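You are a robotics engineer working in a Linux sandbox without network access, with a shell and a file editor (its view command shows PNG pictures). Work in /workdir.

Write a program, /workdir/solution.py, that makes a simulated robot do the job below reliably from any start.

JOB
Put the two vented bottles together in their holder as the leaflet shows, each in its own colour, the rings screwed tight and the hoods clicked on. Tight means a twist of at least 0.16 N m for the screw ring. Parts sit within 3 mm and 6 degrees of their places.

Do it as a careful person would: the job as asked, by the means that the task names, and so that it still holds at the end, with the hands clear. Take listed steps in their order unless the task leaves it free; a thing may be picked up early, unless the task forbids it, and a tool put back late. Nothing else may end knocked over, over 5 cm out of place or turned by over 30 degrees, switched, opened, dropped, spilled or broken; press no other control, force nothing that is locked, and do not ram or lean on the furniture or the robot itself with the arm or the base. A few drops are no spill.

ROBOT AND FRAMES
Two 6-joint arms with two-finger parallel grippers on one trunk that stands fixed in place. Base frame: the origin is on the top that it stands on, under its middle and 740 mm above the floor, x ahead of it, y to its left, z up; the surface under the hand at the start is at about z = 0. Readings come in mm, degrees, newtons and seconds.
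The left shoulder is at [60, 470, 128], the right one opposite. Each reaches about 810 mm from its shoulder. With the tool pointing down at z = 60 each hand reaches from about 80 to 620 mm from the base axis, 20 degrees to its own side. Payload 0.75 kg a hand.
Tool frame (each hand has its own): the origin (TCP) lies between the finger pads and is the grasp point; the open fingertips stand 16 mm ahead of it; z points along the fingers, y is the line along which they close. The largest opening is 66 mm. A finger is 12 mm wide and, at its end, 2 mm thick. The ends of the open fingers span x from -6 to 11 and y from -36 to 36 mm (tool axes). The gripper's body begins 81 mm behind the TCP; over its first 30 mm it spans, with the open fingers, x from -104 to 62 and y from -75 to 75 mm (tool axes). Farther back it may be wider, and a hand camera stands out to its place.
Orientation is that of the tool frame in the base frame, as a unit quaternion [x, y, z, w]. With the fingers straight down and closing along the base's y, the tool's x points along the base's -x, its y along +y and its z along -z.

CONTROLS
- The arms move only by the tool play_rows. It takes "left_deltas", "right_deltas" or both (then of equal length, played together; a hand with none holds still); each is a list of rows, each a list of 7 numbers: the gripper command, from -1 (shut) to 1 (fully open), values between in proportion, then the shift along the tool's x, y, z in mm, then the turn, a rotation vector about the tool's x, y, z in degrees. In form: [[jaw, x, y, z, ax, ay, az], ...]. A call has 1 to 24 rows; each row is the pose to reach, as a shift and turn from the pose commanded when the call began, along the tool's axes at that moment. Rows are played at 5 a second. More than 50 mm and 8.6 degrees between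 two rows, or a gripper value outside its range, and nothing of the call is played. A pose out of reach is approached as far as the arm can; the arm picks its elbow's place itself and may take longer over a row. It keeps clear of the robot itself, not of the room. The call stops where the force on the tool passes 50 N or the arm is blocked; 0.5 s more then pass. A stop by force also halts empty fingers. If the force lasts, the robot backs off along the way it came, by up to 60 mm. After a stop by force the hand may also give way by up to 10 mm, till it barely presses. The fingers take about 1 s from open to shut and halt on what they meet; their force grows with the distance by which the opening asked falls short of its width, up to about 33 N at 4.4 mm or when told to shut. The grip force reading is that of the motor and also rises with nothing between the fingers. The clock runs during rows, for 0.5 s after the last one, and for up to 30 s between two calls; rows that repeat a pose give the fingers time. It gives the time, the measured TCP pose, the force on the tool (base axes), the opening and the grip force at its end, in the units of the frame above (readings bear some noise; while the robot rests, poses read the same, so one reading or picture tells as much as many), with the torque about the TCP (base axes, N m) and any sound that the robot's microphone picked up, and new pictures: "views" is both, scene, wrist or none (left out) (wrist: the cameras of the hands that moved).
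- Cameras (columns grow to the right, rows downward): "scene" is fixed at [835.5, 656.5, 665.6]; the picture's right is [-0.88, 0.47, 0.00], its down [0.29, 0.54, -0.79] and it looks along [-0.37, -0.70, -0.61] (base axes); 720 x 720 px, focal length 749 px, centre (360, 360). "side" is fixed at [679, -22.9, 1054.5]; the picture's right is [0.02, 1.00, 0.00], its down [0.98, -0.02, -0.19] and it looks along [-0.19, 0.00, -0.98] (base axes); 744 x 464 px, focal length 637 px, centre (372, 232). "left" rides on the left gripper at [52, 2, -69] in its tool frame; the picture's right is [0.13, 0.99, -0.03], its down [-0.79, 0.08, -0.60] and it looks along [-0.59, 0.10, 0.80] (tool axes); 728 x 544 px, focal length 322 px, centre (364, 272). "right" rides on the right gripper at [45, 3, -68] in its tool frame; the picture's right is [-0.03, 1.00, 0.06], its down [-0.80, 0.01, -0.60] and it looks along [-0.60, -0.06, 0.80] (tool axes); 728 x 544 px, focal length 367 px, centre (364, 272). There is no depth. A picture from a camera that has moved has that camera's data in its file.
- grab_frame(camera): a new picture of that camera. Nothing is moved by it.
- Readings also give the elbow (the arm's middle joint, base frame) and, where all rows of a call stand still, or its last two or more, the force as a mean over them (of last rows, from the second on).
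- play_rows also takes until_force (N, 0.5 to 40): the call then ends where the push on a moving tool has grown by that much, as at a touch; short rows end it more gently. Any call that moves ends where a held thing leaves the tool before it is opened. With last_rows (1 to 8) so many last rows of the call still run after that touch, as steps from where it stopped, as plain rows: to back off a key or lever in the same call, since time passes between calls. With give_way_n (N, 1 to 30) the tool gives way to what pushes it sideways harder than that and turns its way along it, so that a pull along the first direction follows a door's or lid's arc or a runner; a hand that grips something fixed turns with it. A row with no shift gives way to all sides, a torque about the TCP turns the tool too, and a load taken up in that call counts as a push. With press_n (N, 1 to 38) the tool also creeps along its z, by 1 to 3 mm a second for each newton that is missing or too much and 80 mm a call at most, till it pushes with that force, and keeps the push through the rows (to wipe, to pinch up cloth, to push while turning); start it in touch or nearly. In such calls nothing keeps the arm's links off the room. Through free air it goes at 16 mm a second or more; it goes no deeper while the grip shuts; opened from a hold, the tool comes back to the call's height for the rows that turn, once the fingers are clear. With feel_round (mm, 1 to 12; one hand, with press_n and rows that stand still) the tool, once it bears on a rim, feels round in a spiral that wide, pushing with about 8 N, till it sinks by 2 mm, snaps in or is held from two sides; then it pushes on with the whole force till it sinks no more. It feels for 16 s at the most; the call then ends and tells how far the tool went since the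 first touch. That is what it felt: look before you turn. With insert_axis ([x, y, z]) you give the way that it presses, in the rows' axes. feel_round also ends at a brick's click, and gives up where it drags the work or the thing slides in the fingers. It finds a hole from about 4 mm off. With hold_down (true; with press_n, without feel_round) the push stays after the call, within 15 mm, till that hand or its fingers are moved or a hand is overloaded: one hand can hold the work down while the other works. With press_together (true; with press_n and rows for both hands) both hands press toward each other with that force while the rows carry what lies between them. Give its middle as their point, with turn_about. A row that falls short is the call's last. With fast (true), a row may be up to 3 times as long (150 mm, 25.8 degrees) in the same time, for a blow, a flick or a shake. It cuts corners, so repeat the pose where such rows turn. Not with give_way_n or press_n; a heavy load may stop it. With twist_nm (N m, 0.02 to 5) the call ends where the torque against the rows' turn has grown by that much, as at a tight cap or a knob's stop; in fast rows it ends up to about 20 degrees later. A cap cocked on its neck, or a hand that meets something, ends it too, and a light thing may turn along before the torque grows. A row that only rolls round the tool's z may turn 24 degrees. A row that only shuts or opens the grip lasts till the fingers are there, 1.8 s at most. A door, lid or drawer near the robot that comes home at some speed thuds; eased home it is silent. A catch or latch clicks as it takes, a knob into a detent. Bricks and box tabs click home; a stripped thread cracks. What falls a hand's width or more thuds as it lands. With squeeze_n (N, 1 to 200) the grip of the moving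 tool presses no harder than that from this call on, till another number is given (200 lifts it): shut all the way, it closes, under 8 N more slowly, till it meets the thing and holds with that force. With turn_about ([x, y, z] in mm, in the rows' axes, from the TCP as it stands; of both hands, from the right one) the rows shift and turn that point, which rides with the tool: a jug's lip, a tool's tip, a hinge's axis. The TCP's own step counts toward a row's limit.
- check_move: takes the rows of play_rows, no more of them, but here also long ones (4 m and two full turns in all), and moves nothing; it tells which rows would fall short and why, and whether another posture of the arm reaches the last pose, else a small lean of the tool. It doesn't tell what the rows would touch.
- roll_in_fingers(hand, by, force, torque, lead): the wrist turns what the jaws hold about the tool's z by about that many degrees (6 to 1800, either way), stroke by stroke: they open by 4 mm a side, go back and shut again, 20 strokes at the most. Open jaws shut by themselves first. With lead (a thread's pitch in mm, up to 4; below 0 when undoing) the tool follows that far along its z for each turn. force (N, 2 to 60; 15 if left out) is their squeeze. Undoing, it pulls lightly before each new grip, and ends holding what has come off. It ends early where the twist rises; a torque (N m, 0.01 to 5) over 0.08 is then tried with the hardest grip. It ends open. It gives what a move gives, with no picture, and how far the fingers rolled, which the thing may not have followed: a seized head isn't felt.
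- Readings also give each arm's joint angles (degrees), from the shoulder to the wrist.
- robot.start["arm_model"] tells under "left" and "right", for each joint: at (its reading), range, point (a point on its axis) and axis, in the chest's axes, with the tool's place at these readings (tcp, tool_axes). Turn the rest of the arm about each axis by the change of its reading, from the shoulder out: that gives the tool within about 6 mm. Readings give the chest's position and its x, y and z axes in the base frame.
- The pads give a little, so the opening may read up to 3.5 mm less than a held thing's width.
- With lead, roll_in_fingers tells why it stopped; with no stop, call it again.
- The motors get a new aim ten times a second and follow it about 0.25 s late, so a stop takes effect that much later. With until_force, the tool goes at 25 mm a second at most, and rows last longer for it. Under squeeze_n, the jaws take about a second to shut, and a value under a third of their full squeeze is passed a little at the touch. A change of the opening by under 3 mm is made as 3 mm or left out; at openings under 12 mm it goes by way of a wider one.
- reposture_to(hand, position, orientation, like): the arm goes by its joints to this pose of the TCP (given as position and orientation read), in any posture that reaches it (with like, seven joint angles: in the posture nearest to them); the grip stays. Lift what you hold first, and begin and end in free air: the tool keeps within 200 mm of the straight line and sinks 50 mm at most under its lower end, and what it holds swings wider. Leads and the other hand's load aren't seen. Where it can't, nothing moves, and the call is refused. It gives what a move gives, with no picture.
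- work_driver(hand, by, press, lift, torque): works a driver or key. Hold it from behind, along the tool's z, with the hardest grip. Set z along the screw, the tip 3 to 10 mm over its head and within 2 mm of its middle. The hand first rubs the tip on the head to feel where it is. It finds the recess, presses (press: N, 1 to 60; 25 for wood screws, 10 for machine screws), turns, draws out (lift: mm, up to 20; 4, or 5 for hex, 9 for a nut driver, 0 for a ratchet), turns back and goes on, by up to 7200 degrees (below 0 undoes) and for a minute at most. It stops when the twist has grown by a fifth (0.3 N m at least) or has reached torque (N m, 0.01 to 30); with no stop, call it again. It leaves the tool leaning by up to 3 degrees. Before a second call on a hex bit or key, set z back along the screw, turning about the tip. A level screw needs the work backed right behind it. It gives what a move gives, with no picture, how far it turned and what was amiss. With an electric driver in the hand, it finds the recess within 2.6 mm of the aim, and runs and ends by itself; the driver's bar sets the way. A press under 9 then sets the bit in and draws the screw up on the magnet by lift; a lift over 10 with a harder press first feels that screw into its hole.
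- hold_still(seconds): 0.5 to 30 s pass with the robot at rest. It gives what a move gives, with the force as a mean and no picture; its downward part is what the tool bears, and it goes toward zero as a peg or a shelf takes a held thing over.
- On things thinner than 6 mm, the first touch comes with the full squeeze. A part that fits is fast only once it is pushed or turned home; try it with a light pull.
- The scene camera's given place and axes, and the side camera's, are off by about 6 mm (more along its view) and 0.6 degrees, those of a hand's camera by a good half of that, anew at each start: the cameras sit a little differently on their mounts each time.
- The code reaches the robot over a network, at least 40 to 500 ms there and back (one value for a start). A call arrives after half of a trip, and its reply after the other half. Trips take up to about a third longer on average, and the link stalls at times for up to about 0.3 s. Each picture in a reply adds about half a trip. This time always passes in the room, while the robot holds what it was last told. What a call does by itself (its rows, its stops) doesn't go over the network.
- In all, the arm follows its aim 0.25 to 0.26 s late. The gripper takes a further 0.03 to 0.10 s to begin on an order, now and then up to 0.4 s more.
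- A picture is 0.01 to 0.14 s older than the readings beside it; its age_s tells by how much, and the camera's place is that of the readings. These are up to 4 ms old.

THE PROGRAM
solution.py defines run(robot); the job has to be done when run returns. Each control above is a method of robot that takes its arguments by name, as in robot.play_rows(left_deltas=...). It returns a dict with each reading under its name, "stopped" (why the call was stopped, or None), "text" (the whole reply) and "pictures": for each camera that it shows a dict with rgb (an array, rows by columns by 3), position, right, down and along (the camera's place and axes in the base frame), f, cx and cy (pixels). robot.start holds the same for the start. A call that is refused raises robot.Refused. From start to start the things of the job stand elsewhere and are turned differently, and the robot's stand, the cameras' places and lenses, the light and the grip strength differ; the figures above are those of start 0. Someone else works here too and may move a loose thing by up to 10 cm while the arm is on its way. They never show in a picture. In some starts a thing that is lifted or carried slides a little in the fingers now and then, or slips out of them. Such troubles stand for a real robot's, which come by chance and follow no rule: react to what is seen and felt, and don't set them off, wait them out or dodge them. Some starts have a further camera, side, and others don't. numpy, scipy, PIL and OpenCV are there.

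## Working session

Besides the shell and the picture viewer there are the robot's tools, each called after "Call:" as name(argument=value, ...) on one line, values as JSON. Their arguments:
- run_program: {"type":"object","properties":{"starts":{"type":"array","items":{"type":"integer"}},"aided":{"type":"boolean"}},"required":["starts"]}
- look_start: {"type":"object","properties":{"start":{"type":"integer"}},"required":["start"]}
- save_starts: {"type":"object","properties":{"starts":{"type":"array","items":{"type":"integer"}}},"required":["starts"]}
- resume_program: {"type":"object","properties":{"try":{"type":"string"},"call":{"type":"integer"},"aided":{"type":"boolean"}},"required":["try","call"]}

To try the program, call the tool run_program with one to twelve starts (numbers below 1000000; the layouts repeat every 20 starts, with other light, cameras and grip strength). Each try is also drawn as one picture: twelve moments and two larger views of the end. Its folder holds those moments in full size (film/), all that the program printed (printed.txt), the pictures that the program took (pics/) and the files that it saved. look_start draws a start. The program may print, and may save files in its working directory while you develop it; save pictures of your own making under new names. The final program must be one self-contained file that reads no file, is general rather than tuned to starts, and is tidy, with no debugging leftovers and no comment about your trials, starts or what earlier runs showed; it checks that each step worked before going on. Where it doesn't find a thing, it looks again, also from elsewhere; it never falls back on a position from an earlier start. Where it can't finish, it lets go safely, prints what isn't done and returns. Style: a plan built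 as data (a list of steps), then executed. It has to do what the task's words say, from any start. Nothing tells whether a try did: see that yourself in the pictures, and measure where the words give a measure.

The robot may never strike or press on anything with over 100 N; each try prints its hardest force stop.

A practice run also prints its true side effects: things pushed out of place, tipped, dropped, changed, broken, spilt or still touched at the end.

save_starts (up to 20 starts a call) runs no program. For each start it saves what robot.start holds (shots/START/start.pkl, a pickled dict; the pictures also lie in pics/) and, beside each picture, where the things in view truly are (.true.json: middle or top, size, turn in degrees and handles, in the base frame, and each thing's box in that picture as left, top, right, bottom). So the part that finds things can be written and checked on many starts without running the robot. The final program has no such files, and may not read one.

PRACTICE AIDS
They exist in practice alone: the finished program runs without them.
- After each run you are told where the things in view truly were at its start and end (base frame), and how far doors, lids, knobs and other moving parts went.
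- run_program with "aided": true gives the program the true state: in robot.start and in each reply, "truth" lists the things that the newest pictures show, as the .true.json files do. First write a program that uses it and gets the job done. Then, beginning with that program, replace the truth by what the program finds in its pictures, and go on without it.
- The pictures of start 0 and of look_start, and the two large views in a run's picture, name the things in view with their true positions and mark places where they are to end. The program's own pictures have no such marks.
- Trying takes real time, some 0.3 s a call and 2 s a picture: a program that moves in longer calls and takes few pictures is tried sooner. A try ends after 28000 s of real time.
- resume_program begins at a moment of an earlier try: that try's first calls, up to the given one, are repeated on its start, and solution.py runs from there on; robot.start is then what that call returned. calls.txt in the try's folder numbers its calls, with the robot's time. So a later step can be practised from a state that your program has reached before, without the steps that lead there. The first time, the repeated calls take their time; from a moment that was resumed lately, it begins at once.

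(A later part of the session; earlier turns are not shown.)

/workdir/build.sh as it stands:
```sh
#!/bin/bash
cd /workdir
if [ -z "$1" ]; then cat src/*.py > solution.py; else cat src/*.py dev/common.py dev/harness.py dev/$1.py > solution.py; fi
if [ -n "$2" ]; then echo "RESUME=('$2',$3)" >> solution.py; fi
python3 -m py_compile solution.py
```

```bash
cd /workdir && cat src/60_world.py
```

```text
# ---------------------------------------------------------------- finding and following things

COLOURS = ("teal", "orange")
BEFORE_ARM = np.array([480, 310, 0])  # the middle of where the left arm works; the right one mirrors it
HELD = (1.5, 0.5, 1.5, 0.7, 1, 0.7)  # the spread of a part's pose between the pads
WIDE, NARROW = (20, 14, 9, 6, 4, 3), (5, 4, 3, 3)  # how many pixels off each round of a fit looks for edges


class World:
    """The arms and the things, as far as the pictures have told about them."""

    SCALE_SPREAD = (0.04,)

    def __init__(self, robot):
        self.belief = Belief()
        self.left, self.right = self.arms = [Arm(robot, side, self.belief) for side in ("left", "right")]
        self.table, self.scale_block = Table(self.belief), self.belief.add(self.SCALE_SPREAD)
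        self.holder, self.leaflet = Thing(self, HOLDER, "pale"), Thing(self, LEAFLET, "pale")
        self.trays = [Thing(self, TRAY, "pale") for _ in COLOURS]
        self.parts = [Thing(self, shape, tint or colour) for colour in COLOURS for shape, tint
                      in ((BOTTLE, None), (VENT, "blue"), (TEAT, "latex"), (RING, None), (HOOD, None))]
        self.things = [*self.trays, self.holder, self.leaflet, *self.parts]
        self.random = np.random.default_rng(0)

    @property
    def scale(self):
        return 0.98 + self.belief.value[self.scale_block[0]]

    @property
    def in_sight(self):
        return [thing for thing in self.things if thing.known and not thing.covered]

    def other(self, arm):
        return self.right if arm.side == "left" else self.left

    def arm_near(self, point):
        return self.left if point[1] > 0 else self.right

    def floor(self, points):
        """The height above the table of what lies under points: a tray, its rim or the holder's plate."""
        heights = np.zeros(len(points))
        for thing in (*self.trays, self.holder):
            if thing.parent:
                local = apply(inv(thing.pose), points)[:, :2] / self.scale
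                radius = norm(np.maximum(abs(local) - thing.shape.pieces[0].stretch, 0), axis=1)
                heights += (np.where(radius < 3, PLATE, 0) if thing is self.holder
                            else np.select([radius < 10, radius < 15], [TRAY_FLOOR, TRAY_RIM]))
        return heights * self.scale

    def astride(self, part):
        """The direction into the tray on whose rim a part is wedged upright; zero if it isn't."""
        foot = part.points(part.pose)[:len(CIRCLE)]
        inside, outside = (foot[np.isclose(self.floor(foot), height * self.scale)] for height in (TRAY_FLOOR, 0))
        if min(len(inside), len(outside)) < 4 or foot[:, 2].mean() > self.table.height + TRAY_RIM - 3:
            return np.zeros(3)
        return unit((inside.mean(0) - outside.mean(0)) * (1, 1, 0))

    def lay(self, thing, at):
        """Notes that a thing rests on the table near a pose: upright, if it is on level ground."""
        middle = shift(thing.shape.middle * thing.scale)
        level = levelled(at @ middle) @ inv(middle)
        floor = self.floor(thing.points(level)[:len(CIRCLE)]) * thing.shape.round
        level[2, 3] = self.table.height + floor[0]
        if not thing.shape.round:
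            thing.attach(self.table, level, (30, 30, 0.1, 0.03, 0.03, 10))
        elif tilt(at) < 12 and np.ptp(floor) < 0.5 and abs(level[2, 3] - at[2, 3]) < 7:
            thing.attach(self.table, level, (30, 30, 0.25, 0.3, 0.3, 0.3))
        else:
            thing.attach(self.table, at, (30, 30, 5, 8, 8, 8))

    def lose(self, thing, at):
        """Notes that a thing has to be looked for, first of all near a pose."""
        self.lay(thing, at)
        thing.seen = False

    def fit(self, views, things, reaches, fingers=False):
        """Moves the unknowns until the outlines of things lie on the edges in the views.

        A hand's view of its own load counts only where that load is fitted by itself.
        """
        for reach in reaches:
            rows, evidence = [np.zeros((0, len(self.belief.value) + 1))], dict.fromkeys(things, Evidence())
            for view in views:
                view.aim()
                poses = {thing: thing.pose for thing in self.in_sight}
                silhouettes = [s for thing, at in poses.items() for s in view.silhouettes(thing, at)]
                free, camera = view.free(), view.arm.camera_twists()
                if fingers:
                    rows.append(self.equations(view, view.fingertips(), view.arm.twists() - camera, reach)[0])
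                for thing in things:
                    for outline, count in view.outlines(thing, poses[thing], silhouettes).values():
                        outline = outline.only(view.shows(view.project(outline.points)[0], free))
                        if len(outline.points) < 8:
                            continue
                        origin = poses[thing][:3, 3] if thing.shape.scales else None
                        equations, support = self.equations(view, outline, thing.twists() - camera, reach, origin)
                        if thing is not view.arm.held or len(things) == 1:
                            rows.append(equations)
                        if norm(outline.points - view.camera[:3, 3], axis=1).mean() < SIGHT:
                            shown = len(outline.points) / count
                            evidence[thing] += (Evidence(shown, shown * support) if outline.tint == thing.tint
                                                else Evidence(clear=shown * support))
            rows = np.concatenate(rows)
            information = rows[:, :-1].T @ rows[:, :-1]
            self.belief.improve(information, rows[:, :-1].T @ rows[:, -1])
        for view in views:
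            view.aim()
        return information, evidence

    def equations(self, view, outline, twists, reach, origin=None):
        """Weighted rows (slopes, then miss) for an outline, and the share of it that has an edge."""
        wrenches = view.wrenches(outline)
        doubt = np.sqrt(((wrenches @ (twists @ self.belief.covariance @ twists.T)) * wrenches).sum(1).max())
        reach = int(min(reach, 4 + 3 * doubt))
        miss, quality = view.measure(outline, reach)
        noise = np.hypot(max(0.7, reach / 4), 0.4 * norm(wrenches[:, :3], axis=1))
        support = np.mean(quality * ramp(abs(miss) / noise, 2.2, 1.2))
        weight = quality / (1 + (miss / noise / 1.5) ** 2) ** 2 * ramp(support, 0.1, 0.4)
        weight *= {"clear": 0.15, "pale": 0.5}.get(outline.tint, 1.0)
        slopes = wrenches @ twists
        if origin is not None:
            slopes[:, self.scale_block[0]] = (wrenches[:, :3] * (outline.points - origin)).sum(1) / self.scale
        return np.c_[slopes, miss] * (np.sqrt(weight) / noise)[:, None], support

    def sight_in(self, views):
        """Tries out places of one hand's camera until the fingers are where its views show them."""
        shifts, merit = grid(*[np.arange(-12, 13)] * 3), 0
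        for view in views:
            view.aim()
            outline = view.fingertips()
            pixels, _ = view.project(outline.points - (shifts @ view.arm.pose[:3, :3].T)[:, None])
            inside, outside = (view.tinted(pixels + off * outline.normals, "dark") for off in (-4, 4))
            merit += (inside - outside).sum(1)
        self.belief.value[views[0].arm.block[12:15]] += shifts[np.argmax(merit)]
        self.belief.accept(self.fit(views, [], NARROW, fingers=True)[0])

    def register(self, views):
        """Tries out values of the unknowns until the known things are roughly where the views show them."""
        self.belief.value, lines = self.belief.mean.copy(), []
        for view in views:
            view.aim()
            silhouettes = [s for thing in self.in_sight for s in view.silhouettes(thing, thing.pose)]
            free, camera = view.free(), view.arm.camera_twists()
            lines += [(view, free, outline.only(slice(None, None, 3)), thing.twists() - camera)
                      for thing in self.in_sight for outline, _ in view.outlines(thing, thing.pose, silhouettes).values()
                      if outline.tint == thing.tint and len(outline.points) > 8]
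        best = np.zeros(len(self.belief.value))
        for spread in (1.3, 0.7, 0.35, 0.15) if lines else ():
            trials = self.random.multivariate_normal(best, self.belief.covariance * spread ** 2, 1500, check_valid="ignore")
            merit = 0
            for view, free, outline, twists in lines:
                moves = trials @ twists.T
                found, shown = view.match(outline, apply(pose(rot(np.degrees(moves[:, 3:])), moves[:, :3]), outline.points), 6, free)
                merit += (found - 0.2 * shown) * len(outline.points)
            best = trials[np.argsort(-merit)[:3]].mean(0)
        self.belief.value += best

    def guess_white(self, views):
        """Takes one camera's white to be a little warmer than the coolest greys before its arm, where a tray is."""
        arm, greys = views[0].arm, [np.ones((2, 3))]
        points = grid(np.arange(-100, 80, 6), np.arange(-120, 120, 6), [0]) + BEFORE_ARM * (1, arm.sign, 1)
        for view in views:
            pixels, _ = view.project(points)
            colours = sample(view.raw, pixels)[view.shows(pixels, view.free())]
            top = colours.max(1)
            greys.append(colours[(colours.min(1) > 0.65 * top) & (top > 50) & (top < 250)])
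        greys = unit(np.concatenate(greys))
        coolest = greys[np.argsort(greys[:, 0] - greys[:, 2])[:len(greys) // 2]]
        arm.white[:] = np.median(coolest, 0) * (1.06, 1, 0.94) * 3 ** 0.5
        for view in views:
            view.develop()

    def balance(self, views):
        """Learns each camera's white from the holder and the leaflet."""
        whites = {arm.side: [[arm.white]] for arm in self.arms}
        for view in views:
            white = [s for thing in (self.holder, self.leaflet) if thing.seen for s in view.silhouettes(thing, thing.pose)]
            usable = ~view.free(white) & view.free() & (view.tints["pale"] > 128) & (view.raw.max(2) < 250)
            whites[view.arm.side].append(view.raw[usable] + 1.0)
        for arm in self.arms:
            arm.white[:] = np.median(unit(np.concatenate(whites[arm.side])), 0) * 3 ** 0.5
        for view in views:
            view.develop()

    def match(self, sights, thing, at, offsets, slack, doubt):
        """How well a thing's outline fits some (view, free pixels) at each offset from a pose."""
        tally = np.zeros((2, len(offsets)))
        for view, free in sights:
            outline, count = view.outlines(thing, at, view.silhouettes(thing, at)).get(thing.tint, (None, 0))
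            if count > 8:
                outline = outline.only(slice(None, None, max(1, count // 40)))
                tally += view.match(outline, outline.points + offsets[:, None], slack, free)
        return tally[0] / (tally[1] + doubt)

    def resting(self, views, thing, rests):
        """For each patch of the table and each attitude, how well a thing fits there at best, and where."""
        shape = thing.shape
        slack, step = (2, 3.0) if shape.round else (6, 8.0)
        offsets = grid(*[np.arange(-10, 10) * step] * 2, [0])
        cells = grid(np.arange(90, 800, 20 * step), np.arange(-800, 801, 20 * step), [self.table.height])
        cells[:, 2] += self.floor(cells).clip(0, TRAY_FLOOR) * shape.round
        sights = [(view, view.free([s for other in self.in_sight for s in view.silhouettes(other, other.pose)
                                    if not s.backdrop or other is self.leaflet or not shape.round])) for view in views]
        worth = [view.busy(cells + shape.middle, shape.extent + 14 * step, thing.tint, slack, free)
                 for view, free in sights]
        for (cell, *worthy), attitude in itertools.product(zip(cells, *worth), shape.attitudes(rests, thing.scale)):
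            if any(worthy):
                at = shift(cell) @ attitude
                merit = self.match(itertools.compress(sights, worthy), thing, at, offsets, slack, len(views) ** 0.5 / 4)
                yield merit.max(), shift(offsets[merit.argmax()]) @ at

    def leaning(self, views, thing):
        """For each lean, how well a part fits at best near where it last was, and where."""
        offsets = grid(np.arange(-18, 19, 3), np.arange(-18, 19, 3), np.arange(-6, 19, 3))
        sights, middle = [(view, view.free()) for view in views], shift(thing.shape.middle * thing.scale)
        for lean in grid([0], [0], [0], *[np.arange(-42, 43, 14)] * 2, [0]):
            at = nudged(thing.pose @ middle, lean) @ inv(middle)
            merit = self.match(sights, thing, at, offsets, 2, len(views) ** 0.5 / 4)
            yield merit.max(), shift(offsets[merit.argmax()]) @ at

    def candidates(self, views, thing, toppled):
        """A few distinct poses at which a thing's outline fits the views best."""
        found, kept = list(self.resting(views, thing, thing.shape.rests if toppled else (0,))), []
        if toppled and thing.parent and thing.shape.round:
            found += self.leaning(views, thing)
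        for merit, at in sorted(found, key=lambda entry: -entry[0]):
            if merit < 0.15 or len(kept) == 4:
                break
            if all(norm(thing.points(at) - thing.points(rival), axis=1).mean() > 15 for rival in kept):
                kept.append(at)
        return kept + [thing.pose] if thing.parent else kept

    def trial(self, views, thing, at):
        """Fits a thing near a pose. Tells how well, and where from the first camera, but notes nothing."""
        share = 0.8 if thing is self.holder and not self.leaflet.seen else 0.55  # their corners look alike
        saved, state, shape = copy.deepcopy(vars(self.belief)), dict(vars(thing)), thing.shape
        lean = 0.1 if not shape.round else 3 if tilt(at) < 1 else 8
        thing.attach(self.table, at, (15, 15, 3 if shape.round else 0.1, lean, lean, 10))
        evidence = self.fit(views, [thing], NARROW if shape.round else WIDE[1:])[1][thing]
        filling = np.concatenate([[1], *(view.filling(thing) for view in views)]).mean()
        merit = evidence.support * ramp(evidence.shown / len(views) ** 0.5, 0.2, share) * ramp(filling, 0.2, 0.7)
        if shape is BOTTLE:  # its band alone looks the same either way up
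            merit *= 0.7 + 0.3 * ramp(evidence.clear / (evidence.shown + 0.01), 0.1, 0.4)
        seen_as = inv(views[0].arm.camera) @ thing.pose
        vars(self.belief).update(saved)
        vars(thing).update(state)
        for view in views:
            view.aim()
        return merit, seen_as

    def search(self, views, things, least, toppled=False):
        """Looks for those of these things that are lost; also for toppled ones, if asked."""
        finds, kinds = [], {(thing.tint, thing.shape.name): thing for thing in things if not thing.seen}
        for kind, thing in sorted(kinds.items()):
            finds += [(*self.trial(views, thing, at), kind) for at in self.candidates(views, thing, toppled)]
        for merit, seen_as, kind in sorted(finds, key=lambda entry: -entry[0]):
            at = views[0].camera @ seen_as
            lost = [thing for thing in things
                    if not thing.seen and (thing.tint, thing.shape.name) == kind and self.possible(thing, at)]
            if merit > least and lost:
                self.lay(lost[0], at)
                self.belief.accept(self.fit(views, lost[:1], NARROW if lost[0].shape.round else WIDE)[0])

    def possible(self, thing, at):
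        """Whether a pose is not taken by something else; a tray also has to stand before its arm."""
        middle = apply(at, thing.shape.middle * thing.scale)
        if thing in self.trays and norm(middle - BEFORE_ARM * (1, self.arms[self.trays.index(thing)].sign, 1)) > 210:
            return False
        return all(norm((other.middle - middle)[:2]) > (25 if thing.shape.round else 120) for other in self.in_sight
                   if other.shape.round == thing.shape.round and (other.parent is self.table or other.shape is thing.shape))

    def follow_load(self, arm, views):
        """Notes how a held part has slid or tipped between the pads, which squash it a little.

        The other hand's view is trusted only as to the tipping.
        """
        part, tool, merit = arm.held, arm.pose, 0
        slides = grid(np.arange(-12, 13), [0], np.arange(-12, 13)) @ tool[:3, :3].T
        turns = grid(np.arange(-32, 33, 4), np.arange(-16, 17, 4)) @ [Y, np.cross(Y, part.local[:3, 2])]
        turned = pose(rot(turns), PINCH) @ shift(-PINCH) @ part.local
        squashed = np.diag([1, 0.92 if part.shape is TEAT else 0.97, 1, 1]) @ turned
        for view, free in ((view, view.free()) for view in views):
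            fits = np.array([self.match([(view, free)], part, at, slides, 4, 0.1) for at in tool @ squashed])
            merit = merit + (fits if view.arm.held else fits.max(1, keepdims=True))
        doubt = np.add.outer(0.07 * np.sqrt(norm(turns, axis=1)), 0.035 * np.sqrt(norm(slides, axis=1)))
        turn, slide = np.unravel_index(np.argmax(merit - doubt * len(views) ** 0.5), doubt.shape)
        if doubt[turn, slide]:
            part.attach(arm, shift(slides[slide]) @ tool @ turned[turn], HELD)

    def look(self, *arms):
        """Takes a picture with each arm, and brings the model up to date. Returns the views."""
        views = [View(arm, self.other(arm)) for arm in arms]
        for arm in arms:
            if arm.held:
                self.follow_load(arm, views)
        self.update(views, WIDE)
        return views

    def update(self, views, reaches, fingers=False):
        """Fits the known things to views. Loose ones that should show there but do not are lost."""
        information, evidence = self.fit(views, self.in_sight, reaches, fingers)
        if reaches is WIDE and sum(evidence.values(), Evidence()).support < 0.5:
            self.register(views)
            information, evidence = self.fit(views, self.in_sight, reaches)
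        self.belief.accept(information)
        for thing in self.things:
            thing.evidence = evidence.get(thing, Evidence())
            if thing.evidence.lacking and thing.parent is self.table:
                thing.seen = False

    def calibrate(self, views):
        """Learns the arms' errors afresh from the first views. Tells whether all large things were found in them."""
        for thing in self.things:
            thing.parent, thing.seen = None, False
        self.belief.value[:] = 0
        self.doubt(views)
        for arm in self.arms:
            own = [view for view in views if view.arm.side == arm.side]
            self.sight_in(own)
            self.guess_white(own)
        waiting = list(views)
        for least, view in itertools.product((0.72, 0.58), views):
            if view in waiting:
                self.register([view])
                information, evidence = self.fit([view], self.in_sight, WIDE)
                evidence = sum(evidence.values(), Evidence())
                if evidence.shown > 0.5 and evidence.support > 0.55:
                    self.belief.accept(information)
                    waiting.remove(view)
                else:
                    self.belief.value = self.belief.mean.copy()
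            view.aim()
            self.search([view], [self.trays[view.arm.side == "right"]], least)
            self.search([view], [self.holder], 0.88)
        self.adjust(views)
        for thing in self.in_sight:
            thing.seen = thing.evidence.support > 0.55
        self.search(views, [self.holder], 0.7)
        self.balance(views)
        self.search(views, [*self.trays, self.leaflet], 0.4)
        self.balance(views)
        return all(thing.seen for thing in (*self.trays, self.holder, self.leaflet))

    def doubt(self, views):
        """Drops all that is known, but keeps it as a first guess."""
        for view in views:
            self.belief.forget(view.arm.wobble, Arm.WOBBLE)
        for arm in self.arms:
            self.belief.forget(arm.block, Arm.SPREAD)
        self.belief.forget(self.table.block, Table.SPREAD)
        self.belief.forget(self.scale_block, self.SCALE_SPREAD)
        for thing in self.in_sight:
            self.lay(thing, thing.pose)

    def adjust(self, views):
        """Fits everything anew to all these views together."""
        self.doubt(views)
        self.update(views, (8, *NARROW), fingers=True)

    def discover(self, views):
        """Finds the parts in the first views."""
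        self.search(views, self.parts, 0.62)
        self.search(views, self.parts, 0.55, toppled=True)
        self.adjust(views)

    def read_leaflet(self, views):
        """The colours of the left and the right bottle in the leaflet's picture from above, if it shows."""
        panel = grid(np.arange(108, 208), np.arange(-150, -50), [0])
        points = apply(self.leaflet.pose @ LEAFLET_FACE, panel)
        votes = np.zeros((len(COLOURS), len(panel)))
        for view in views:
            pixels, depth = view.project(points)
            shown = view.shows(pixels, view.free()) & (depth > 50)
            votes += [(view.tinted(pixels, colour) > 0.6) * shown for colour in COLOURS]
        if votes.sum(1).min() > 50:
            return [COLOURS[i] for i in np.argsort(-votes @ points[:, 1] / votes.sum(1))]
```

```bash
cd /workdir && cat src/70_planner.py; sed -n 1,260p src/80_job.py
```

```text
# ---------------------------------------------------------------- moving about

STANDOFF = 65.0  # how far back along the fingers an approach begins
# Where the left hand looks round from: x, y, z, heading, lean and roll. The right one mirrors them.
LOOKOUTS = ((350, 310, 290, 0, -10, 0), (400, 290, 260, 0, 0, 40), (440, 200, 260, 0, 0, 85),
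            (520, 170, 250, -33, 25, 102), (600, 300, 250, -17, 35, 148), (500, 400, 220, 90, 15, 205),
            (430, 290, 270, 0, 0, 165), (400, 330, 250, 0, 0, 85))


def lookout(arm, index):
    x, y, z, toward, lean, roll = LOOKOUTS[index]
    return arm.chain.solve(pointing((x, y * arm.sign, z), toward * arm.sign, lean, roll * arm.sign))


def approach(tools, grip):
    """The tool poses and openings on the way to a grip."""
    stops = (0, grip.opening), (STANDOFF / 2, grip.opening), (STANDOFF, OPEN)
    return [(tools @ shift(-Z * back), opening) for back, opening in stops]


def cheapest(costs, what):
    if not np.isfinite(np.min(costs)):
        raise Trouble(f"no posture to {what}")
    return np.unravel_index(np.argmin(costs), np.shape(costs))


class Planner:
    """Chooses postures and ways that keep the arms clear of everything that is known."""

    DRIFT = (0.03, 0.03, 0.04, 0.08, 0.08, 0.08, 0.3, 0.3, 0.3)  # what a journey adds to an arm's errors

    def __init__(self, world):
        self.world = world

    def clearances(self, arm, angles, opening, ignore=()):
        """For each obstacle and each posture, how near the arm and its load come."""
        world, other = self.world, self.world.other(arm)
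        centres, radii = arm.body(angles, opening)
        if arm.held and arm.held not in ignore:
            load = arm.held.points(arm.tool_at(angles) @ arm.held.local)[:, ::5]
            centres, radii = np.concatenate([centres, load], 1), np.pad(radii, (0, load.shape[1]))
        ground = np.where(radii > 0, 1, 3)  # the fingers may come nearer to what things stand on
        rooms = [(centres[..., 2] - world.table.height - radii) * ground]
        rooms += [(thing.distance(centres) - radii) * (ground if thing.shape in (TRAY, HOLDER) else 1)
                  for thing in world.things if thing.known and thing not in (arm.held, *ignore)]
        if other not in ignore:
            balls, sizes = other.body(other.angles, OPEN)
            apart, nearest = cKDTree(balls).query(centres)
            rooms.append(apart - sizes[nearest] - radii - 15)
        return np.min(rooms, -1)

    def elbow_room(self, arm, tools):
        """How near the arm comes to the leaflet at each tool pose, if that is at all near."""
        centres, radii = arm.body(arm.nearest(tools), OPEN)
        return (self.world.leaflet.distance(centres) - radii).min(-1).clip(max=12)

    def aloft(self, arm, tool):
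        """The posture for a tool pose in free air. It leans outward if that keeps the elbow off the leaflet."""
        outward = np.r_[0, 0, 0, unit(np.cross(tool[:3, 3] - arm.chain.shoulder, Z))]
        tools = nudged(tool, np.outer((0, 4, 8, 12, 16), outward))
        return arm.nearest(tools[self.elbow_room(arm, tools).argmax() if self.world.leaflet.known else 0])

    def awkwardness(self, arm, stops, ignore=()):
        """How awkward it is to pass some (tool poses, opening) in turn; infinite where it can't be done."""
        angles = np.array([arm.angles_for(tools) for tools, _ in stops])
        play = np.minimum(angles - arm.low, arm.high - angles).min(0)
        able = (play.min(-1) > 0.1) & (np.ptp(angles, axis=0).max(-1) < 50)
        cost = np.full(able.shape, np.inf)
        if able.any():
            angles = angles[:, able]
            room = np.min([self.clearances(arm, a, stop[1], ignore) for a, stop in zip(angles, stops)], 0)
            cost[able] = (np.where(room > 2, 150 / room.clip(2, 30) - 5, np.inf).sum(0)
                          + (100 / play[able] + 100 * ramp(play[able], 10, 4)).sum(1)
                          + 0.3 * (180 - tilt(stops[0][0][able])) + 0.02 * abs(angles[0, :, 3::2]).sum(1))
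        return cost

    def handling(self, arm, tools, grip, lift, ignore):
        """How awkward it is to take or leave something at these tool poses."""
        width = grip.width * self.world.scale
        closing = [(tools, opening) for opening in np.arange(width, grip.opening - 4, 8)]
        return self.awkwardness(arm, [*approach(tools, grip), *closing, (shift(Z * lift) @ tools, width)], ignore)

    def sliding(self, arm, grasps, grip, goal):
        """How awkward it is to slide the holder to a pose, with the tool at these poses on it."""
        world = self.world
        ignore, load = [*world.arms, world.holder], [part for part in world.parts if part.parent is not world.table]
        return (self.awkwardness(arm, approach(world.holder.pose @ grasps, grip), ignore)
                + self.awkwardness(arm, approach(goal @ grasps, grip), ignore + load))

    def travel(self, arm, goal):
        """Goes to a posture: straight up as little as it takes, across by the joints and straight down."""
        ways = []
        for heights in sorted(itertools.product((0, 50, 110, 180), repeat=2), key=sum):
            up, down = (arm.rise(angles, height) for angles, height in zip((arm.angles, goal), heights))
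            path = np.r_[up, arm.route(up[-1], down[-1]), down[-2::-1]]
            room = self.clearances(arm, path, arm.reading("width")).min(0)
            gone = np.r_[0, np.cumsum(norm(np.diff(arm.tool_at(path)[:, :3, 3], axis=0), axis=1))]
            need = np.minimum(room[0] + 0.15 * (gone - 30).clip(0), room[-1] + 0.15 * (gone[-1] - gone - 30).clip(0))
            if room.min() > min(room[0], room[-1], 6) - 2 and smooth(path):
                ways.append(((np.minimum(need, 25) - room).max(), path[1:]))
                if ways[-1][0] < 2:
                    break
        if not ways:
            raise Trouble(f"no clear way for the {arm.side} arm")
        arm.follow(min(ways, key=lambda way: way[0])[1])
        self.world.belief.loosen(arm.block[:9], self.DRIFT)

    def park(self, arm):
        """Takes an arm to where it is out of the way and sees the holder."""
        if abs(arm.angles - lookout(arm, -1)).max() > 3:
            self.travel(arm, lookout(arm, -1))
        if not arm.aim_known:
            arm.jump(lookout(arm, -1))

    def circle(self, arm, point, rolls=(-110, 0, 110)):
        """Looks down at a point from several sides. Returns the views."""
        self.park(self.world.other(arm))
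        aside, lean, roll = grid((-40, 0, 40), (0, 15, 30, 45, 60), np.arange(-160, 161, 20)).T
        tools = pointing(point, bearing(point - arm.chain.shoulder) + aside, lean, roll + aside) @ shift((30, 0, -230))
        cost, views = self.awkwardness(arm, [(tools, OPEN)]), []
        for wanted in rolls if np.isfinite(cost.min()) else ():
            self.travel(arm, arm.angles_for(tools[np.argmin(cost + 0.3 * abs(roll - wanted))]))
            if not arm.held:
                arm.open()
            views += self.world.look(arm)
        return views


# ---------------------------------------------------------------- the job

ROUND = spin(Z, np.arange(0, 360, 15))


@dataclass
class Grip:
    """How a thing is held: the height of the pads on it, its width there, and the fingers' settings."""

    height: float
    width: float
    opening: float
    squeeze: float
    most_lean: float = 180
    lift: float = 20

    def tools(self, scale):
        """The tool poses in the thing's frame, one for each lean from its axis. From the side they reach deeper."""
        leans = np.arange(-self.most_lean, self.most_lean + 1, 10)
        pinches = Z * self.height * scale - 3 * np.outer(np.sin(np.radians(leans)) ** 3, X)
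        return shift(pinches) @ spin(Y, leans) @ DOWN @ shift(-PINCH)


@dataclass
class Seat:
    """Where a part goes, and how it gets there."""

    height: float  # of its foot over the bottle's
    entry: float  # how far above its place it has to be lined up
    clear: float  # how far above its place it can move sideways
    lip: float = 0  # the height on it of the edge that has to fit
    drop: float = -7  # how far above its place the hand aims at the lowest
    slack: float = 3  # how far above its place it may seem to sit


GRIPS = {BOTTLE: Grip(64, 53, OPEN, 20), VENT: Grip(83, 23, 33, 15, 80, lift=58), TEAT: Grip(12, 29, 58, 8, 80),
         RING: Grip(10.5, 52, OPEN, 25), HOOD: Grip(11.5, 49, OPEN, 15)}
WALL, WELL = Grip(22, 4, 22, 25, 30), Grip(23, 60, OPEN, 25, 70)  # for sliding the holder
STEM = Grip(48, 7.4, 30, 15)  # for turning a vent over
PRESS = Grip(48, 14, 14, 0, 20)  # the fingertips just over a hood
SEATS = {BOTTLE: Seat(0, 31, 44), VENT: Seat(27.5, 12, 84, 66.5), TEAT: Seat(101.5, 18, 30),
         RING: Seat(96.5, 14, 57), HOOD: Seat(107, 11, 47, drop=3, slack=7)}
THREAD = 5.5  # how far the ring goes down as it is screwed on
TIGHT = 0.16  # N m
REACH = 540  # how far from its shoulder an arm works at ease with the fingers straight down


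class Stack:
    """One well of the holder, with the parts that go there."""

    def __init__(self, world, sign, colour):
        self.world, self.sign = world, sign
        self.twists, self.clicked = [], False
        self.parts = {shape: max((part for part in world.parts if part.shape is shape),
                                 key=lambda part: (part.tint == colour, sign * part.middle[1]))
                      for shape in SEATS}

    @property
    def well(self):
        return np.array([self.sign * WELL_OFFSET, 0, WELL_FLOOR]) * self.world.scale

    @property
    def arm(self):
        return self.world.arm_near(apply(self.world.holder.pose, self.well))

    @property
    def seated(self):
        return [part for shape, part in self.parts.items() if self.has(shape)]

    @property
    def tight(self):
        """Whether the twist on the ring was read once well above what is asked, or often just above it."""
        return ramp(np.array(self.twists), TIGHT, 1.25 * TIGHT).sum() >= 1

    def base(self, shape):
        return self.world.holder if shape is BOTTLE else self.parts[BOTTLE]

    def seat(self, shape):
        height = SEATS[shape].height - THREAD * (shape is RING and bool(self.twists))
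        return self.base(shape).pose @ shift(self.well if shape is BOTTLE else Z * height * self.world.scale)

    def has(self, shape):
        return self.parts[shape].seen and self.parts[shape].parent is self.base(shape)

    def fits(self, part):
        """Whether a part is in its place, give or take what the cameras can't tell; if held, whether it will drop in."""
        seat, miss = SEATS[part.shape], inv(self.seat(part.shape)) @ part.pose
        lip = Z * seat.lip * part.scale
        x, y, z = apply(miss, lip) - lip
        return np.hypot(x, y) < 4 and -4 < z < seat.slack and tilt(miss) < (14 if part.parent in self.world.arms else 7)


class Job:
    """The things that the robot can do to the bottles."""

    def __init__(self, robot):
        self.world = World(robot)
        self.planner = Planner(self.world)
        self.stacks, self.reach = {}, REACH
        self.home = self.dropped = self.rearranged = None
        self.fumbled = self.inspected = False

    # ------------------------------------------------------------ looking

    def survey(self):
        """Looks round, finds all things and reads from the leaflet which colour goes where."""
        world, views = self.world, []
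        for arm in world.arms:
            arm.jump(lookout(arm, 0))
        for arm, index in itertools.product(world.arms, range(len(LOOKOUTS))):
            arm.follow(arm.route(arm.angles, lookout(arm, index)))
            views.append(View(arm, world.other(arm)))
        for first in (0, len(LOOKOUTS), 2, len(LOOKOUTS) + 2):
            if world.calibrate(views[first:] + views[:first]):
                break
        for arm, tray in zip(world.arms, world.trays):
            views += self.planner.circle(arm, tray.pose[:3, 3]) if tray.seen else []
        world.discover(views)
        for thing in world.things:
            self.find(thing)
        colours = world.read_leaflet(views)
        if not colours:
            raise Trouble("the leaflet can't be read")
        self.stacks = {arm.side: Stack(world, arm.sign, colour) for arm, colour in zip(world.arms, colours)}
        self.home = world.holder.pose

    def find(self, thing):
        """Looks for a lost thing: round where it was, and then all over the table."""
        world = self.world
        places = list(grid((330, 560), (-480, -240, 0, 240, 480), [0]))
        if thing.parent:
            last = thing.middle * (1, 1, 0)
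            places = [last, *sorted(places, key=lambda place: norm(place - last))]
        for place in places:
            if thing.seen:
                return
            views = self.planner.circle(world.arm_near(place), place)
            for least, toppled in ((0.7, False), (0.55, True)) if views else ():
                world.search(views, [thing], least, toppled)
        if not thing.seen:
            raise Trouble(f"the {thing} is not to be found")

    def watch(self, thing, *arms):
        """Looks again, and makes sure that a thing is still about where it was."""
        world, before = self.world, thing.middle
        thing.shake()
        world.search(world.look(*arms), [thing if thing.parent is world.table else world.holder], 0.7)
        if not thing.known or norm(thing.middle - before) > 6:
            raise Trouble(f"the {thing} has moved")

    def inspect(self):
        """Checks what shows of the finished bottles, with the hands away from them."""
        self.find(self.world.holder)
        for stack in self.stacks.values():
            for shape in (BOTTLE, HOOD):
                self.withdraw()
                self.confirm(stack.parts[shape], stack)
        self.withdraw()
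        self.inspected = True

    def confirm(self, part, stack):
        """Makes sure that a part sits in its place: from all sides, if the first looks leave doubt."""
        world = self.world
        self.find(world.holder)
        lean = 0.7 if part.shape is BOTTLE else 3
        part.attach(stack.base(part.shape), stack.seat(part.shape), (2, 2, 2, lean, lean, 0.1))
        for _ in range(2):
            part.shake()
            world.look(*world.arms)
        if part.known and part.evidence.support > 0.45 and stack.fits(part):
            return
        self.find(world.holder)
        views = self.planner.circle(stack.arm, part.middle)
        part.attach(part.parent, stack.seat(part.shape), (4, 4, 4, 6, 6, 0.1))
        world.update(views, WIDE)
        part = stack.parts[BOTTLE] if stack.parts[BOTTLE].evidence.lacking else part
        if part.evidence.support < 0.4 or not stack.fits(part):
            world.lose(part, stack.seat(part.shape))
            world.search(views, [part], 0.55, toppled=True)
            raise Trouble(f"the {part} does not sit in its place")

    # ------------------------------------------------------------ taking and leaving

    def choose(self, part, grip, places, lift, ignore=()):
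        """The arm and the tool pose with which a part is best taken to get to one of some places."""
        tools, ignore = grip.tools(part.scale)[:, None], [*self.world.arms, part, *ignore]
        grasps = part.pose @ ROUND @ tools
        costs = np.array([self.planner.handling(arm, grasps, grip, grip.lift, ignore)
                          + self.planner.handling(arm, places @ tools, grip, lift, ignore).min(1, keepdims=True)
                          for arm in self.world.arms]) + 200 * abs(grasps[..., :3, 0] @ self.world.astride(part))
        side, *grasp = np.unravel_index(costs.argmin(), costs.shape)
        return (self.world.arms[side], grasps[tuple(grasp)]) if np.isfinite(costs.min()) else None

    def close_in(self, thing, grip, arm, tool):
        """Brings the fingers round a thing, guided by the camera."""
        local = inv(thing.pose) @ tool
        self.planner.park(self.world.other(arm))
        arm.open()
        self.planner.travel(arm, self.planner.aloft(arm, tool @ shift(-Z * STANDOFF)))
        self.watch(thing, arm)
        near = thing.pose @ shift(Z * 3) @ local @ shift(-Z * 24)
        if self.planner.clearances(arm, arm.nearest(near[None]), OPEN, [thing, self.world.leaflet]).min() < 8:
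            arm.open(grip.opening)
        arm.move(near)
        self.watch(thing, arm)
        arm.open(grip.opening)
        arm.move(thing.pose @ local, pace=10)
        arm.settle(thing.pose @ local, PINCH)

    def grasp(self, thing, grip, arm, tool):
        self.close_in(thing, grip, arm, tool)
        if abs(arm.shut(grip.squeeze) - grip.width * thing.scale) > 5:
            raise Trouble(f"the fingers missed the {thing}")

    def pick(self, part, grip, arm, tool):
        """Takes a part up. The pads centre it and square it up between them."""
        self.grasp(part, grip, arm, tool)
        held, inward = shift(Z * grip.height * part.scale), self.world.astride(part)
        (x, _, z), position = (inv(arm.pose) @ part.pose @ held)[:3, 2:].T
        local = shift(position * (1, 0, 1)) @ spin(Y, np.degrees(np.arctan2(x, z))) @ inv(held)
        part.attach(arm, arm.pose @ local, HELD)
        arm.held, self.dropped = part, None
        if inward.any():
            self.pry(arm, inward)
        arm.move(shift(Z * grip.lift) @ arm.pose, pace=10)

    def pry(self, arm, inward):
        """Levers the held part off a tray's rim, but leaves it there if it is stuck fast."""
        part, at, axis = arm.held, arm.held.pose, np.cross(Z, inward)
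        edge = shift(at[:3, 3] + inward * part.shape.radius * part.scale)
        arm.move(edge @ spin(axis, 10) @ inv(edge) @ arm.pose, free=False)
        if axis @ arm.reading("ft_torque") < -0.5:
            self.world.lay(part, at)
            self.let_go(arm, OPEN)
            raise Trouble(f"the {part} is stuck fast on the tray's rim")

    def let_go(self, arm, opening):
        arm.held, back = None, arm.pose @ shift(-Z * STANDOFF)
        arm.relax()
        arm.open(opening)
        arm.move(arm.tool_at(self.planner.aloft(arm, back)), pace=12)

    def strip_off(self, arm):
        """Opens the fingers and takes them down past what they pressed on, which may cling to one of them."""
        lower = shift(-Z * 7) @ arm.pose
        arm.relax()
        arm.open()
        arm.move(lower, pace=4)
        arm.settle(lower, PINCH)

    def spots(self, part, between=False):
        """Poses in which to leave a part, for each tilt from the best on.

        They are on the roomiest spot of each tray, or else before the holder, where both arms reach.
        """
        world = self.world
        others = cKDTree(np.concatenate([thing.points(thing.pose)[:, :2] for thing in world.in_sight if thing is not part]))
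        floor = grid(np.arange(-80, 81, 10), np.arange(-45, 46, 10), [TRAY_FLOOR]) * part.scale
        middle = grid([world.holder.middle[0] + 105], (-20, 0, 20), [world.table.height])
        areas = [middle] if between else [apply(tray.pose, floor) for tray in world.trays]
```

```bash
cd /workdir && sed -n 261,520p src/80_job.py; cat src/90_plan.py
```

```text
        spots = [points[others.query(points[:, :2])[0].argmax()] for points in areas]
        return [np.concatenate([shift(spot) @ ROUND @ part.shape.resting(rest, part.scale) @ spin(Z, turn)
                                for spot in spots for turn in (0, 180)])
                for rest in ((76, 45, 20) if part.shape is VENT else (0, 35, 90))]

    def set_down(self, arm, grip, between=False):
        """Leaves the held part on a free spot."""
        part = arm.held
        for spots in self.spots(part, between):
            costs = self.planner.handling(arm, spots @ inv(part.local), grip, 20, [part])
            if np.isfinite(costs.min()):
                break
        tool = spots[cheapest(costs, f"set the {part} down")] @ inv(part.local)
        self.planner.travel(arm, arm.nearest(shift(Z * 20) @ tool))
        arm.move(tool, pace=5, free=False)
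        self.world.lose(part, part.pose)
        self.let_go(arm, grip.opening)

    def rearrange(self, part):
        """Takes a part anyhow, and sets it down so that it is easier to take: first on a tray, then between the arms."""
        grip = STEM if part.shape is VENT and tilt(part.pose) > 20 else GRIPS[part.shape]
        between = abs(part.middle[1]) > 90 and (tilt(part.pose) < 20 or part is self.rearranged)
        self.rearranged = None if between else part
        for spots in self.spots(part, between):
            if choice := self.choose(part, grip, spots, 20):
                self.pick(part, grip, *choice)
                return self.set_down(part.parent, grip, between)
        self.world.lose(part, part.pose)
        raise Trouble(f"no posture to take the {part}")

    # ------------------------------------------------------------ putting together

    def fit(self, side, shape):
        """Puts a part in its place, and checks that it sits there. After two failures it is taken up anew."""
        world, stack = self.world, self.stacks[side]
        part, grip, self.inspected = stack.parts[shape], GRIPS[shape], False
        if self.fumbled:
            self.withdraw()
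        self.fumbled = part.parent in world.arms
        self.find(world.holder)
        if not part.seen and norm((part.middle - stack.seat(shape)[:3, 3])[:2]) < 45:
            world.lose(part, stack.seat(shape))
        self.find(part)
        if part.parent is world.table and (part is self.dropped or not stack.fits(part)):
            choice = self.choose(part, grip, stack.seat(shape) @ ROUND, SEATS[shape].clear, stack.seated)
            if not choice:
                return self.rearrange(part)
            self.pick(part, grip, *choice)
            stack.twists = [] if shape is RING else stack.twists
        if (arm := part.parent) in world.arms:
            self.put(arm, stack)
            world.lay(part, part.pose)
            self.let_go(arm, grip.opening)
        if shape in (TEAT, RING):
            stack.parts[VENT if shape is TEAT else TEAT].covered = True
        self.confirm(part, stack)

    def put(self, arm, stack):
        """Carries the held part over its seat, lines it up by the cameras and lowers it in; anew, if it stays high."""
        world, part = self.world, arm.held
        seat, lip = SEATS[part.shape], Z * SEATS[part.shape].lip * part.scale
        world.look(arm)
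        tools = stack.seat(part.shape) @ ROUND @ inv(part.local)
        costs = self.planner.handling(arm, tools, GRIPS[part.shape], seat.clear, [part, *stack.seated])
        turn = ROUND[cheapest(costs, f"seat the {part}")]

        def over(height):
            return stack.seat(part.shape) @ shift(Z * height * part.scale) @ turn @ inv(part.local)

        def standing():
            return (inv(stack.seat(part.shape)) @ part.pose)[2, 3]

        def look():
            for thing in stack.seated[-1:]:
                thing.shake()
            self.watch(world.holder, *world.arms)

        self.planner.travel(arm, arm.nearest(over(seat.clear)))
        for stops, highest in (((seat.clear, seat.entry), 4.4), ((seat.entry,), 4.8), ((seat.entry,), seat.slack)):
            for height in stops:
                arm.move(over(height), pace=12, free=len(stops) > 1)
                look()
                arm.settle(over(height), apply(part.local, lip))
            for height in np.maximum((seat.entry - 15, -3, -7), seat.drop):
                if standing() > 1:
                    arm.inch(over(height), apply(part.local, lip), free=False)
            look()
            if stack.fits(part) and standing() < highest:
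                return
        raise Trouble(f"the {part} does not go in")

    def tighten(self, side):
        """Screws a ring down till the twist shows that it is tight.

        Pressed into its well, the bottle turns along only at a twist that grows with the pressure.
        """
        world, stack = self.world, self.stacks[side]
        arm, ring, grip = stack.arm, stack.parts[RING], GRIPS[RING]

        def around(roll):
            centre = apply(ring.pose, Z * (grip.height * ring.scale + PINCH[2] - 1))
            return pointing(centre, bearing(centre - arm.chain.shoulder), 0, roll + arm.offsets[5])

        def twist():
            return np.mean([arm.roll(13) for _ in range(3)])

        self.find(world.holder)
        self.close_in(ring, grip, arm, around(-160))
        drag = np.mean([twist(), twist()])
        for stroke in range(5):
            arm.roll(-160 - arm.angles[5])
            self.watch(ring, arm)
            arm.settle(around(-160), PINCH)
            at = arm.pose
            arm.shut(200)
            arm.push(at, 20)
            arm.roll(170 if stroke > 1 else 300)
            for force in (20, 31, 41, 44) if stroke > 1 else ():
                arm.push(at, force)
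                stack.twists.append(twist() - drag)
                if stack.twists[-1] > 1.5 * TIGHT:
                    break
            sunk = np.clip(at[2, 3] - arm.pose[2, 3], 0, THREAD / 2)
            ring.attach(ring.parent, shift(-Z * sunk) @ ring.pose, (0.5, 0.5, 1.5, 1, 1, 0.1))
            self.strip_off(arm)
            ring.shake(3)
            world.look(arm)
            arm.settle(around(arm.angles[5]), PINCH)
            if stack.tight:
                break
        self.let_go(arm, OPEN)
        self.confirm(ring, stack)

    def click(self, side):
        """Presses a hood down with the fingertips, harder and harder, until it is heard to snap on."""
        world, stack = self.world, self.stacks[side]
        arm, hood = stack.arm, stack.parts[HOOD]

        def snapped():
            return any("snap" in hand.heard for hand in world.arms)

        if not snapped():
            self.find(world.holder)
            tools = hood.pose @ ROUND @ PRESS.tools(hood.scale)[:, None]
            costs = self.planner.awkwardness(arm, approach(tools, PRESS), [*world.arms, *stack.seated])
            self.close_in(hood, PRESS, arm, tools[cheapest(costs, f"press the {hood}")])
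            at = arm.pose
            arm.move(shift(-Z * 5) @ at, pace=3, free=False)
            for force in (10, 18, 26, 34, 42):
                if not snapped():
                    arm.push(at, force)
            self.let_go(arm, PRESS.opening + 6)
            arm.open()
        stack.clicked = snapped()
        world.left.heard = world.right.heard = ""
        if not stack.clicked:
            self.confirm(hood, stack)

    # ------------------------------------------------------------ moving the holder

    def stretch(self, at):
        """How far an arm has to reach for the rings with the holder at a pose; more, if the leaflet is in its way."""

        def reach(arm, ring):
            way = ring - arm.chain.shoulder
            room = self.planner.elbow_room(arm, pointing(ring, bearing(way)))
            return np.maximum(norm(way[..., :2], axis=-1), REACH + 26 - 3 * room)

        rings = [apply(at, stack.well + Z * 115) for stack in self.stacks.values()]
        return np.min([[reach(arm, ring) for ring in rings] for arm in self.world.arms], 0).max(0)

    def within_reach(self):
        return self.stretch(self.world.holder.pose) < self.reach or all(stack.tight for stack in self.stacks.values())

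    def at_home(self):
        off = gap(self.home, self.world.holder.pose)
        return norm(off[:2]) < 40 and abs(off[5]) < 22

    def berth(self):
        """The best place to work on the holder that it can be slid to."""
        world, now = self.world, self.world.holder.pose
        x, y, yaw = grid(np.arange(330, 470, 6), np.arange(-120, 121, 8), np.arange(74, 107, 4)).T
        ways = np.c_[x - now[0, 3], y - now[1, 3], np.zeros((len(x), 3)), yaw - bearing(now[:3, 0])]
        plate = grid(np.linspace(-105, 105, 13), np.linspace(-48, 48, 6), [2]) * world.scale
        loose = [thing for thing in world.in_sight if thing.parent is world.table and thing is not world.holder]
        room = np.array([[thing.distance(points).min(-1) for thing in loose]
                         for share in np.linspace(0, 1, 7) for points in [apply(nudged(now, ways * share), plate)]])
        stretch = np.concatenate([self.stretch(some) for some in np.array_split(nudged(now, ways), 20)])
        cost = (stretch + 0.2 * abs(y).clip(30) + 0.15 * norm(ways * (1, 1, 0, 0, 0, 4), axis=1)
                + ((14 - room[-1]).clip(0) + np.where(room.min(0) > np.minimum(room[0] - 1, 6), 0, np.inf)).sum(0))
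        return nudged(now, ways[cheapest(cost, "slide the holder")])

    def slide(self, homeward):
        """Slides the holder by the wall of an empty well, or else by a full well from the side."""
        world, holder = self.world, self.world.holder
        self.withdraw()
        self.find(holder)
        goal = self.home if homeward else self.berth()
        empty = [stack for stack in self.stacks.values() if not stack.has(BOTTLE)]
        grip, radii = (WALL, (-WELL_WALL, WELL_WALL)) if empty else (WELL, (0,))
        holds = [shift(stack.well * X) @ ROUND @ shift(Y * radius * world.scale)
                 for stack in empty or self.stacks.values() for radius in radii]
        grasps = (np.array(holds)[:, :, None] @ grip.tools(world.scale)).reshape(-1, 4, 4)
        costs = [0.5 * norm(apply(grasps, PINCH)[:, :2], axis=1) + self.planner.sliding(arm, grasps, grip, goal)
                 for arm in world.arms]
        side, grasp = cheapest(costs, "slide the holder")
        arm, self.inspected = world.arms[side], False
        self.grasp(holder, grip, arm, holder.pose @ grasps[grasp])
        local = inv(holder.pose) @ arm.pose
        arm.move(shift(Z) @ goal @ local, pace=8, free=False)
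        world.lay(holder, arm.pose @ inv(local))
        self.reach = self.reach if homeward else max(self.reach, self.stretch(goal)) + 6
        self.let_go(arm, grip.opening)
        self.withdraw()
        holder.seen = False
        world.search(world.look(*world.arms), [holder], 0.75)
        self.find(holder)

    # ------------------------------------------------------------ getting clear

    def recover(self):
        """Brings both hands into free air after some trouble, and notes what they have lost."""
        for arm in self.world.arms:
            part = arm.held
            if part and arm.lost_hold():
                self.world.lose(part, part.pose)
                arm.held, self.dropped = None, part
            arm.relax()
            if not arm.held:
                arm.open(min(arm.reading("width") + 18, OPEN))
            if arm.pose[2, 3] < 190:
                arm.move(arm.tool_at(self.planner.aloft(arm, shift(Z * (200 - arm.pose[2, 3])) @ arm.pose)), free=False)
            if not arm.aim_known:
                arm.jump(arm.angles)

    def withdraw(self):
        """Leaves whatever is still held on a tray, and takes both hands out of the way."""
        for arm in self.world.arms:
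            if arm.held:
                self.set_down(arm, GRIPS[arm.held.shape])
            self.planner.park(arm)
            arm.open()


# ---------------------------------------------------------------- the plan

@dataclass
class Step:
    """What is to be done, how it is done, and how to tell that it is."""

    text: str
    act: Callable
    done: Callable
    tries: int = 8


def plan(job):
    """The steps, in the leaflet's order."""

    def seated(side, shape):
        return job.stacks[side].has(shape)

    def tight(side):
        return job.stacks[side].tight

    def clicked(side):
        return job.stacks[side].clicked

    steps = [Step("find the parts and read the leaflet", job.survey, lambda: job.stacks, tries=2),
             Step("bring the holder within reach", partial(job.slide, homeward=False), job.within_reach)]
    for shape, side in itertools.product(SEATS, ("right", "left")):
        steps.append(Step(f"fit the {side} {shape.name}", partial(job.fit, side, shape), partial(seated, side, shape)))
        if shape is RING:
            steps.append(Step(f"screw the {side} ring tight", partial(job.tighten, side), partial(tight, side)))
        if shape is HOOD:
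            steps.append(Step(f"click the {side} hood on", partial(job.click, side), partial(clicked, side)))
    return steps + [Step("slide the holder back", partial(job.slide, homeward=True), job.at_home),
                    Step("check the bottles with the hands clear", job.inspect, lambda: job.inspected)]


def attempt(robot, act):
    """Does something, and tells whether that went without trouble."""
    try:
        act()
    except (Trouble, robot.Refused) as trouble:
        print("Trouble:", trouble)
        return False
    return True


def execute(robot, job, steps):
    """Always goes on with the first step that isn't done, as long as it has tries left."""
    while (step := next((step for step in steps if not step.done()), None)) and step.tries:
        step.tries -= 1
        if not attempt(robot, step.act):
            any(attempt(robot, job.recover) for _ in range(3))
    if step:
        attempt(robot, job.withdraw)
        print("Not done:", "; ".join(step.text for step in steps if not (job.stacks and step.done())))
    else:
        print("Both bottles are put together in the holder.")


def run(robot):
    job = Job(robot)
    execute(robot, job, plan(job))
```

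```bash
cd /workdir && ./build.sh e9 && cat dev/e9.py && cat dev/brief.sh
```

```text
LOST=[]
def experiment(robot):
    job=load_job(robot); steps=plan(job)
    def logged(text,act):
        dump(job,'dbg/job%04d.pkl'%robot.n); say('==',text,'t=%.0f wall=%.0f'%(robot.t,time.time()-robot.t0))
        if time.time()-robot.t0>3300: raise SystemError('too long')
        try: act()
        except Trouble as t:
            LOST.append('not to be found' in str(t))
            if sum(LOST)>1: raise SystemError(str(t))
            raise
    for s in steps: s.act=partial(logged,s.text,s.act)
    execute(robot,job,steps)

#!/bin/bash
# brief.sh RUN : one line per step that was repeated / trouble
for d in /workdir/runs/$1_start*; do echo "--- $(basename $d)"; grep -v '  look\|trial\|settle\|  shut\|  fits\| twist\|heard: snap' $d/my.txt | cut -c1-${2:-150} | awk '/ == /{k=$0; sub(/^[0-9]+ == /,"",k); sub(/ t=.*/,"",k); if(k==last&&k!~/back/)print; last=k; next}{print}'; done
```

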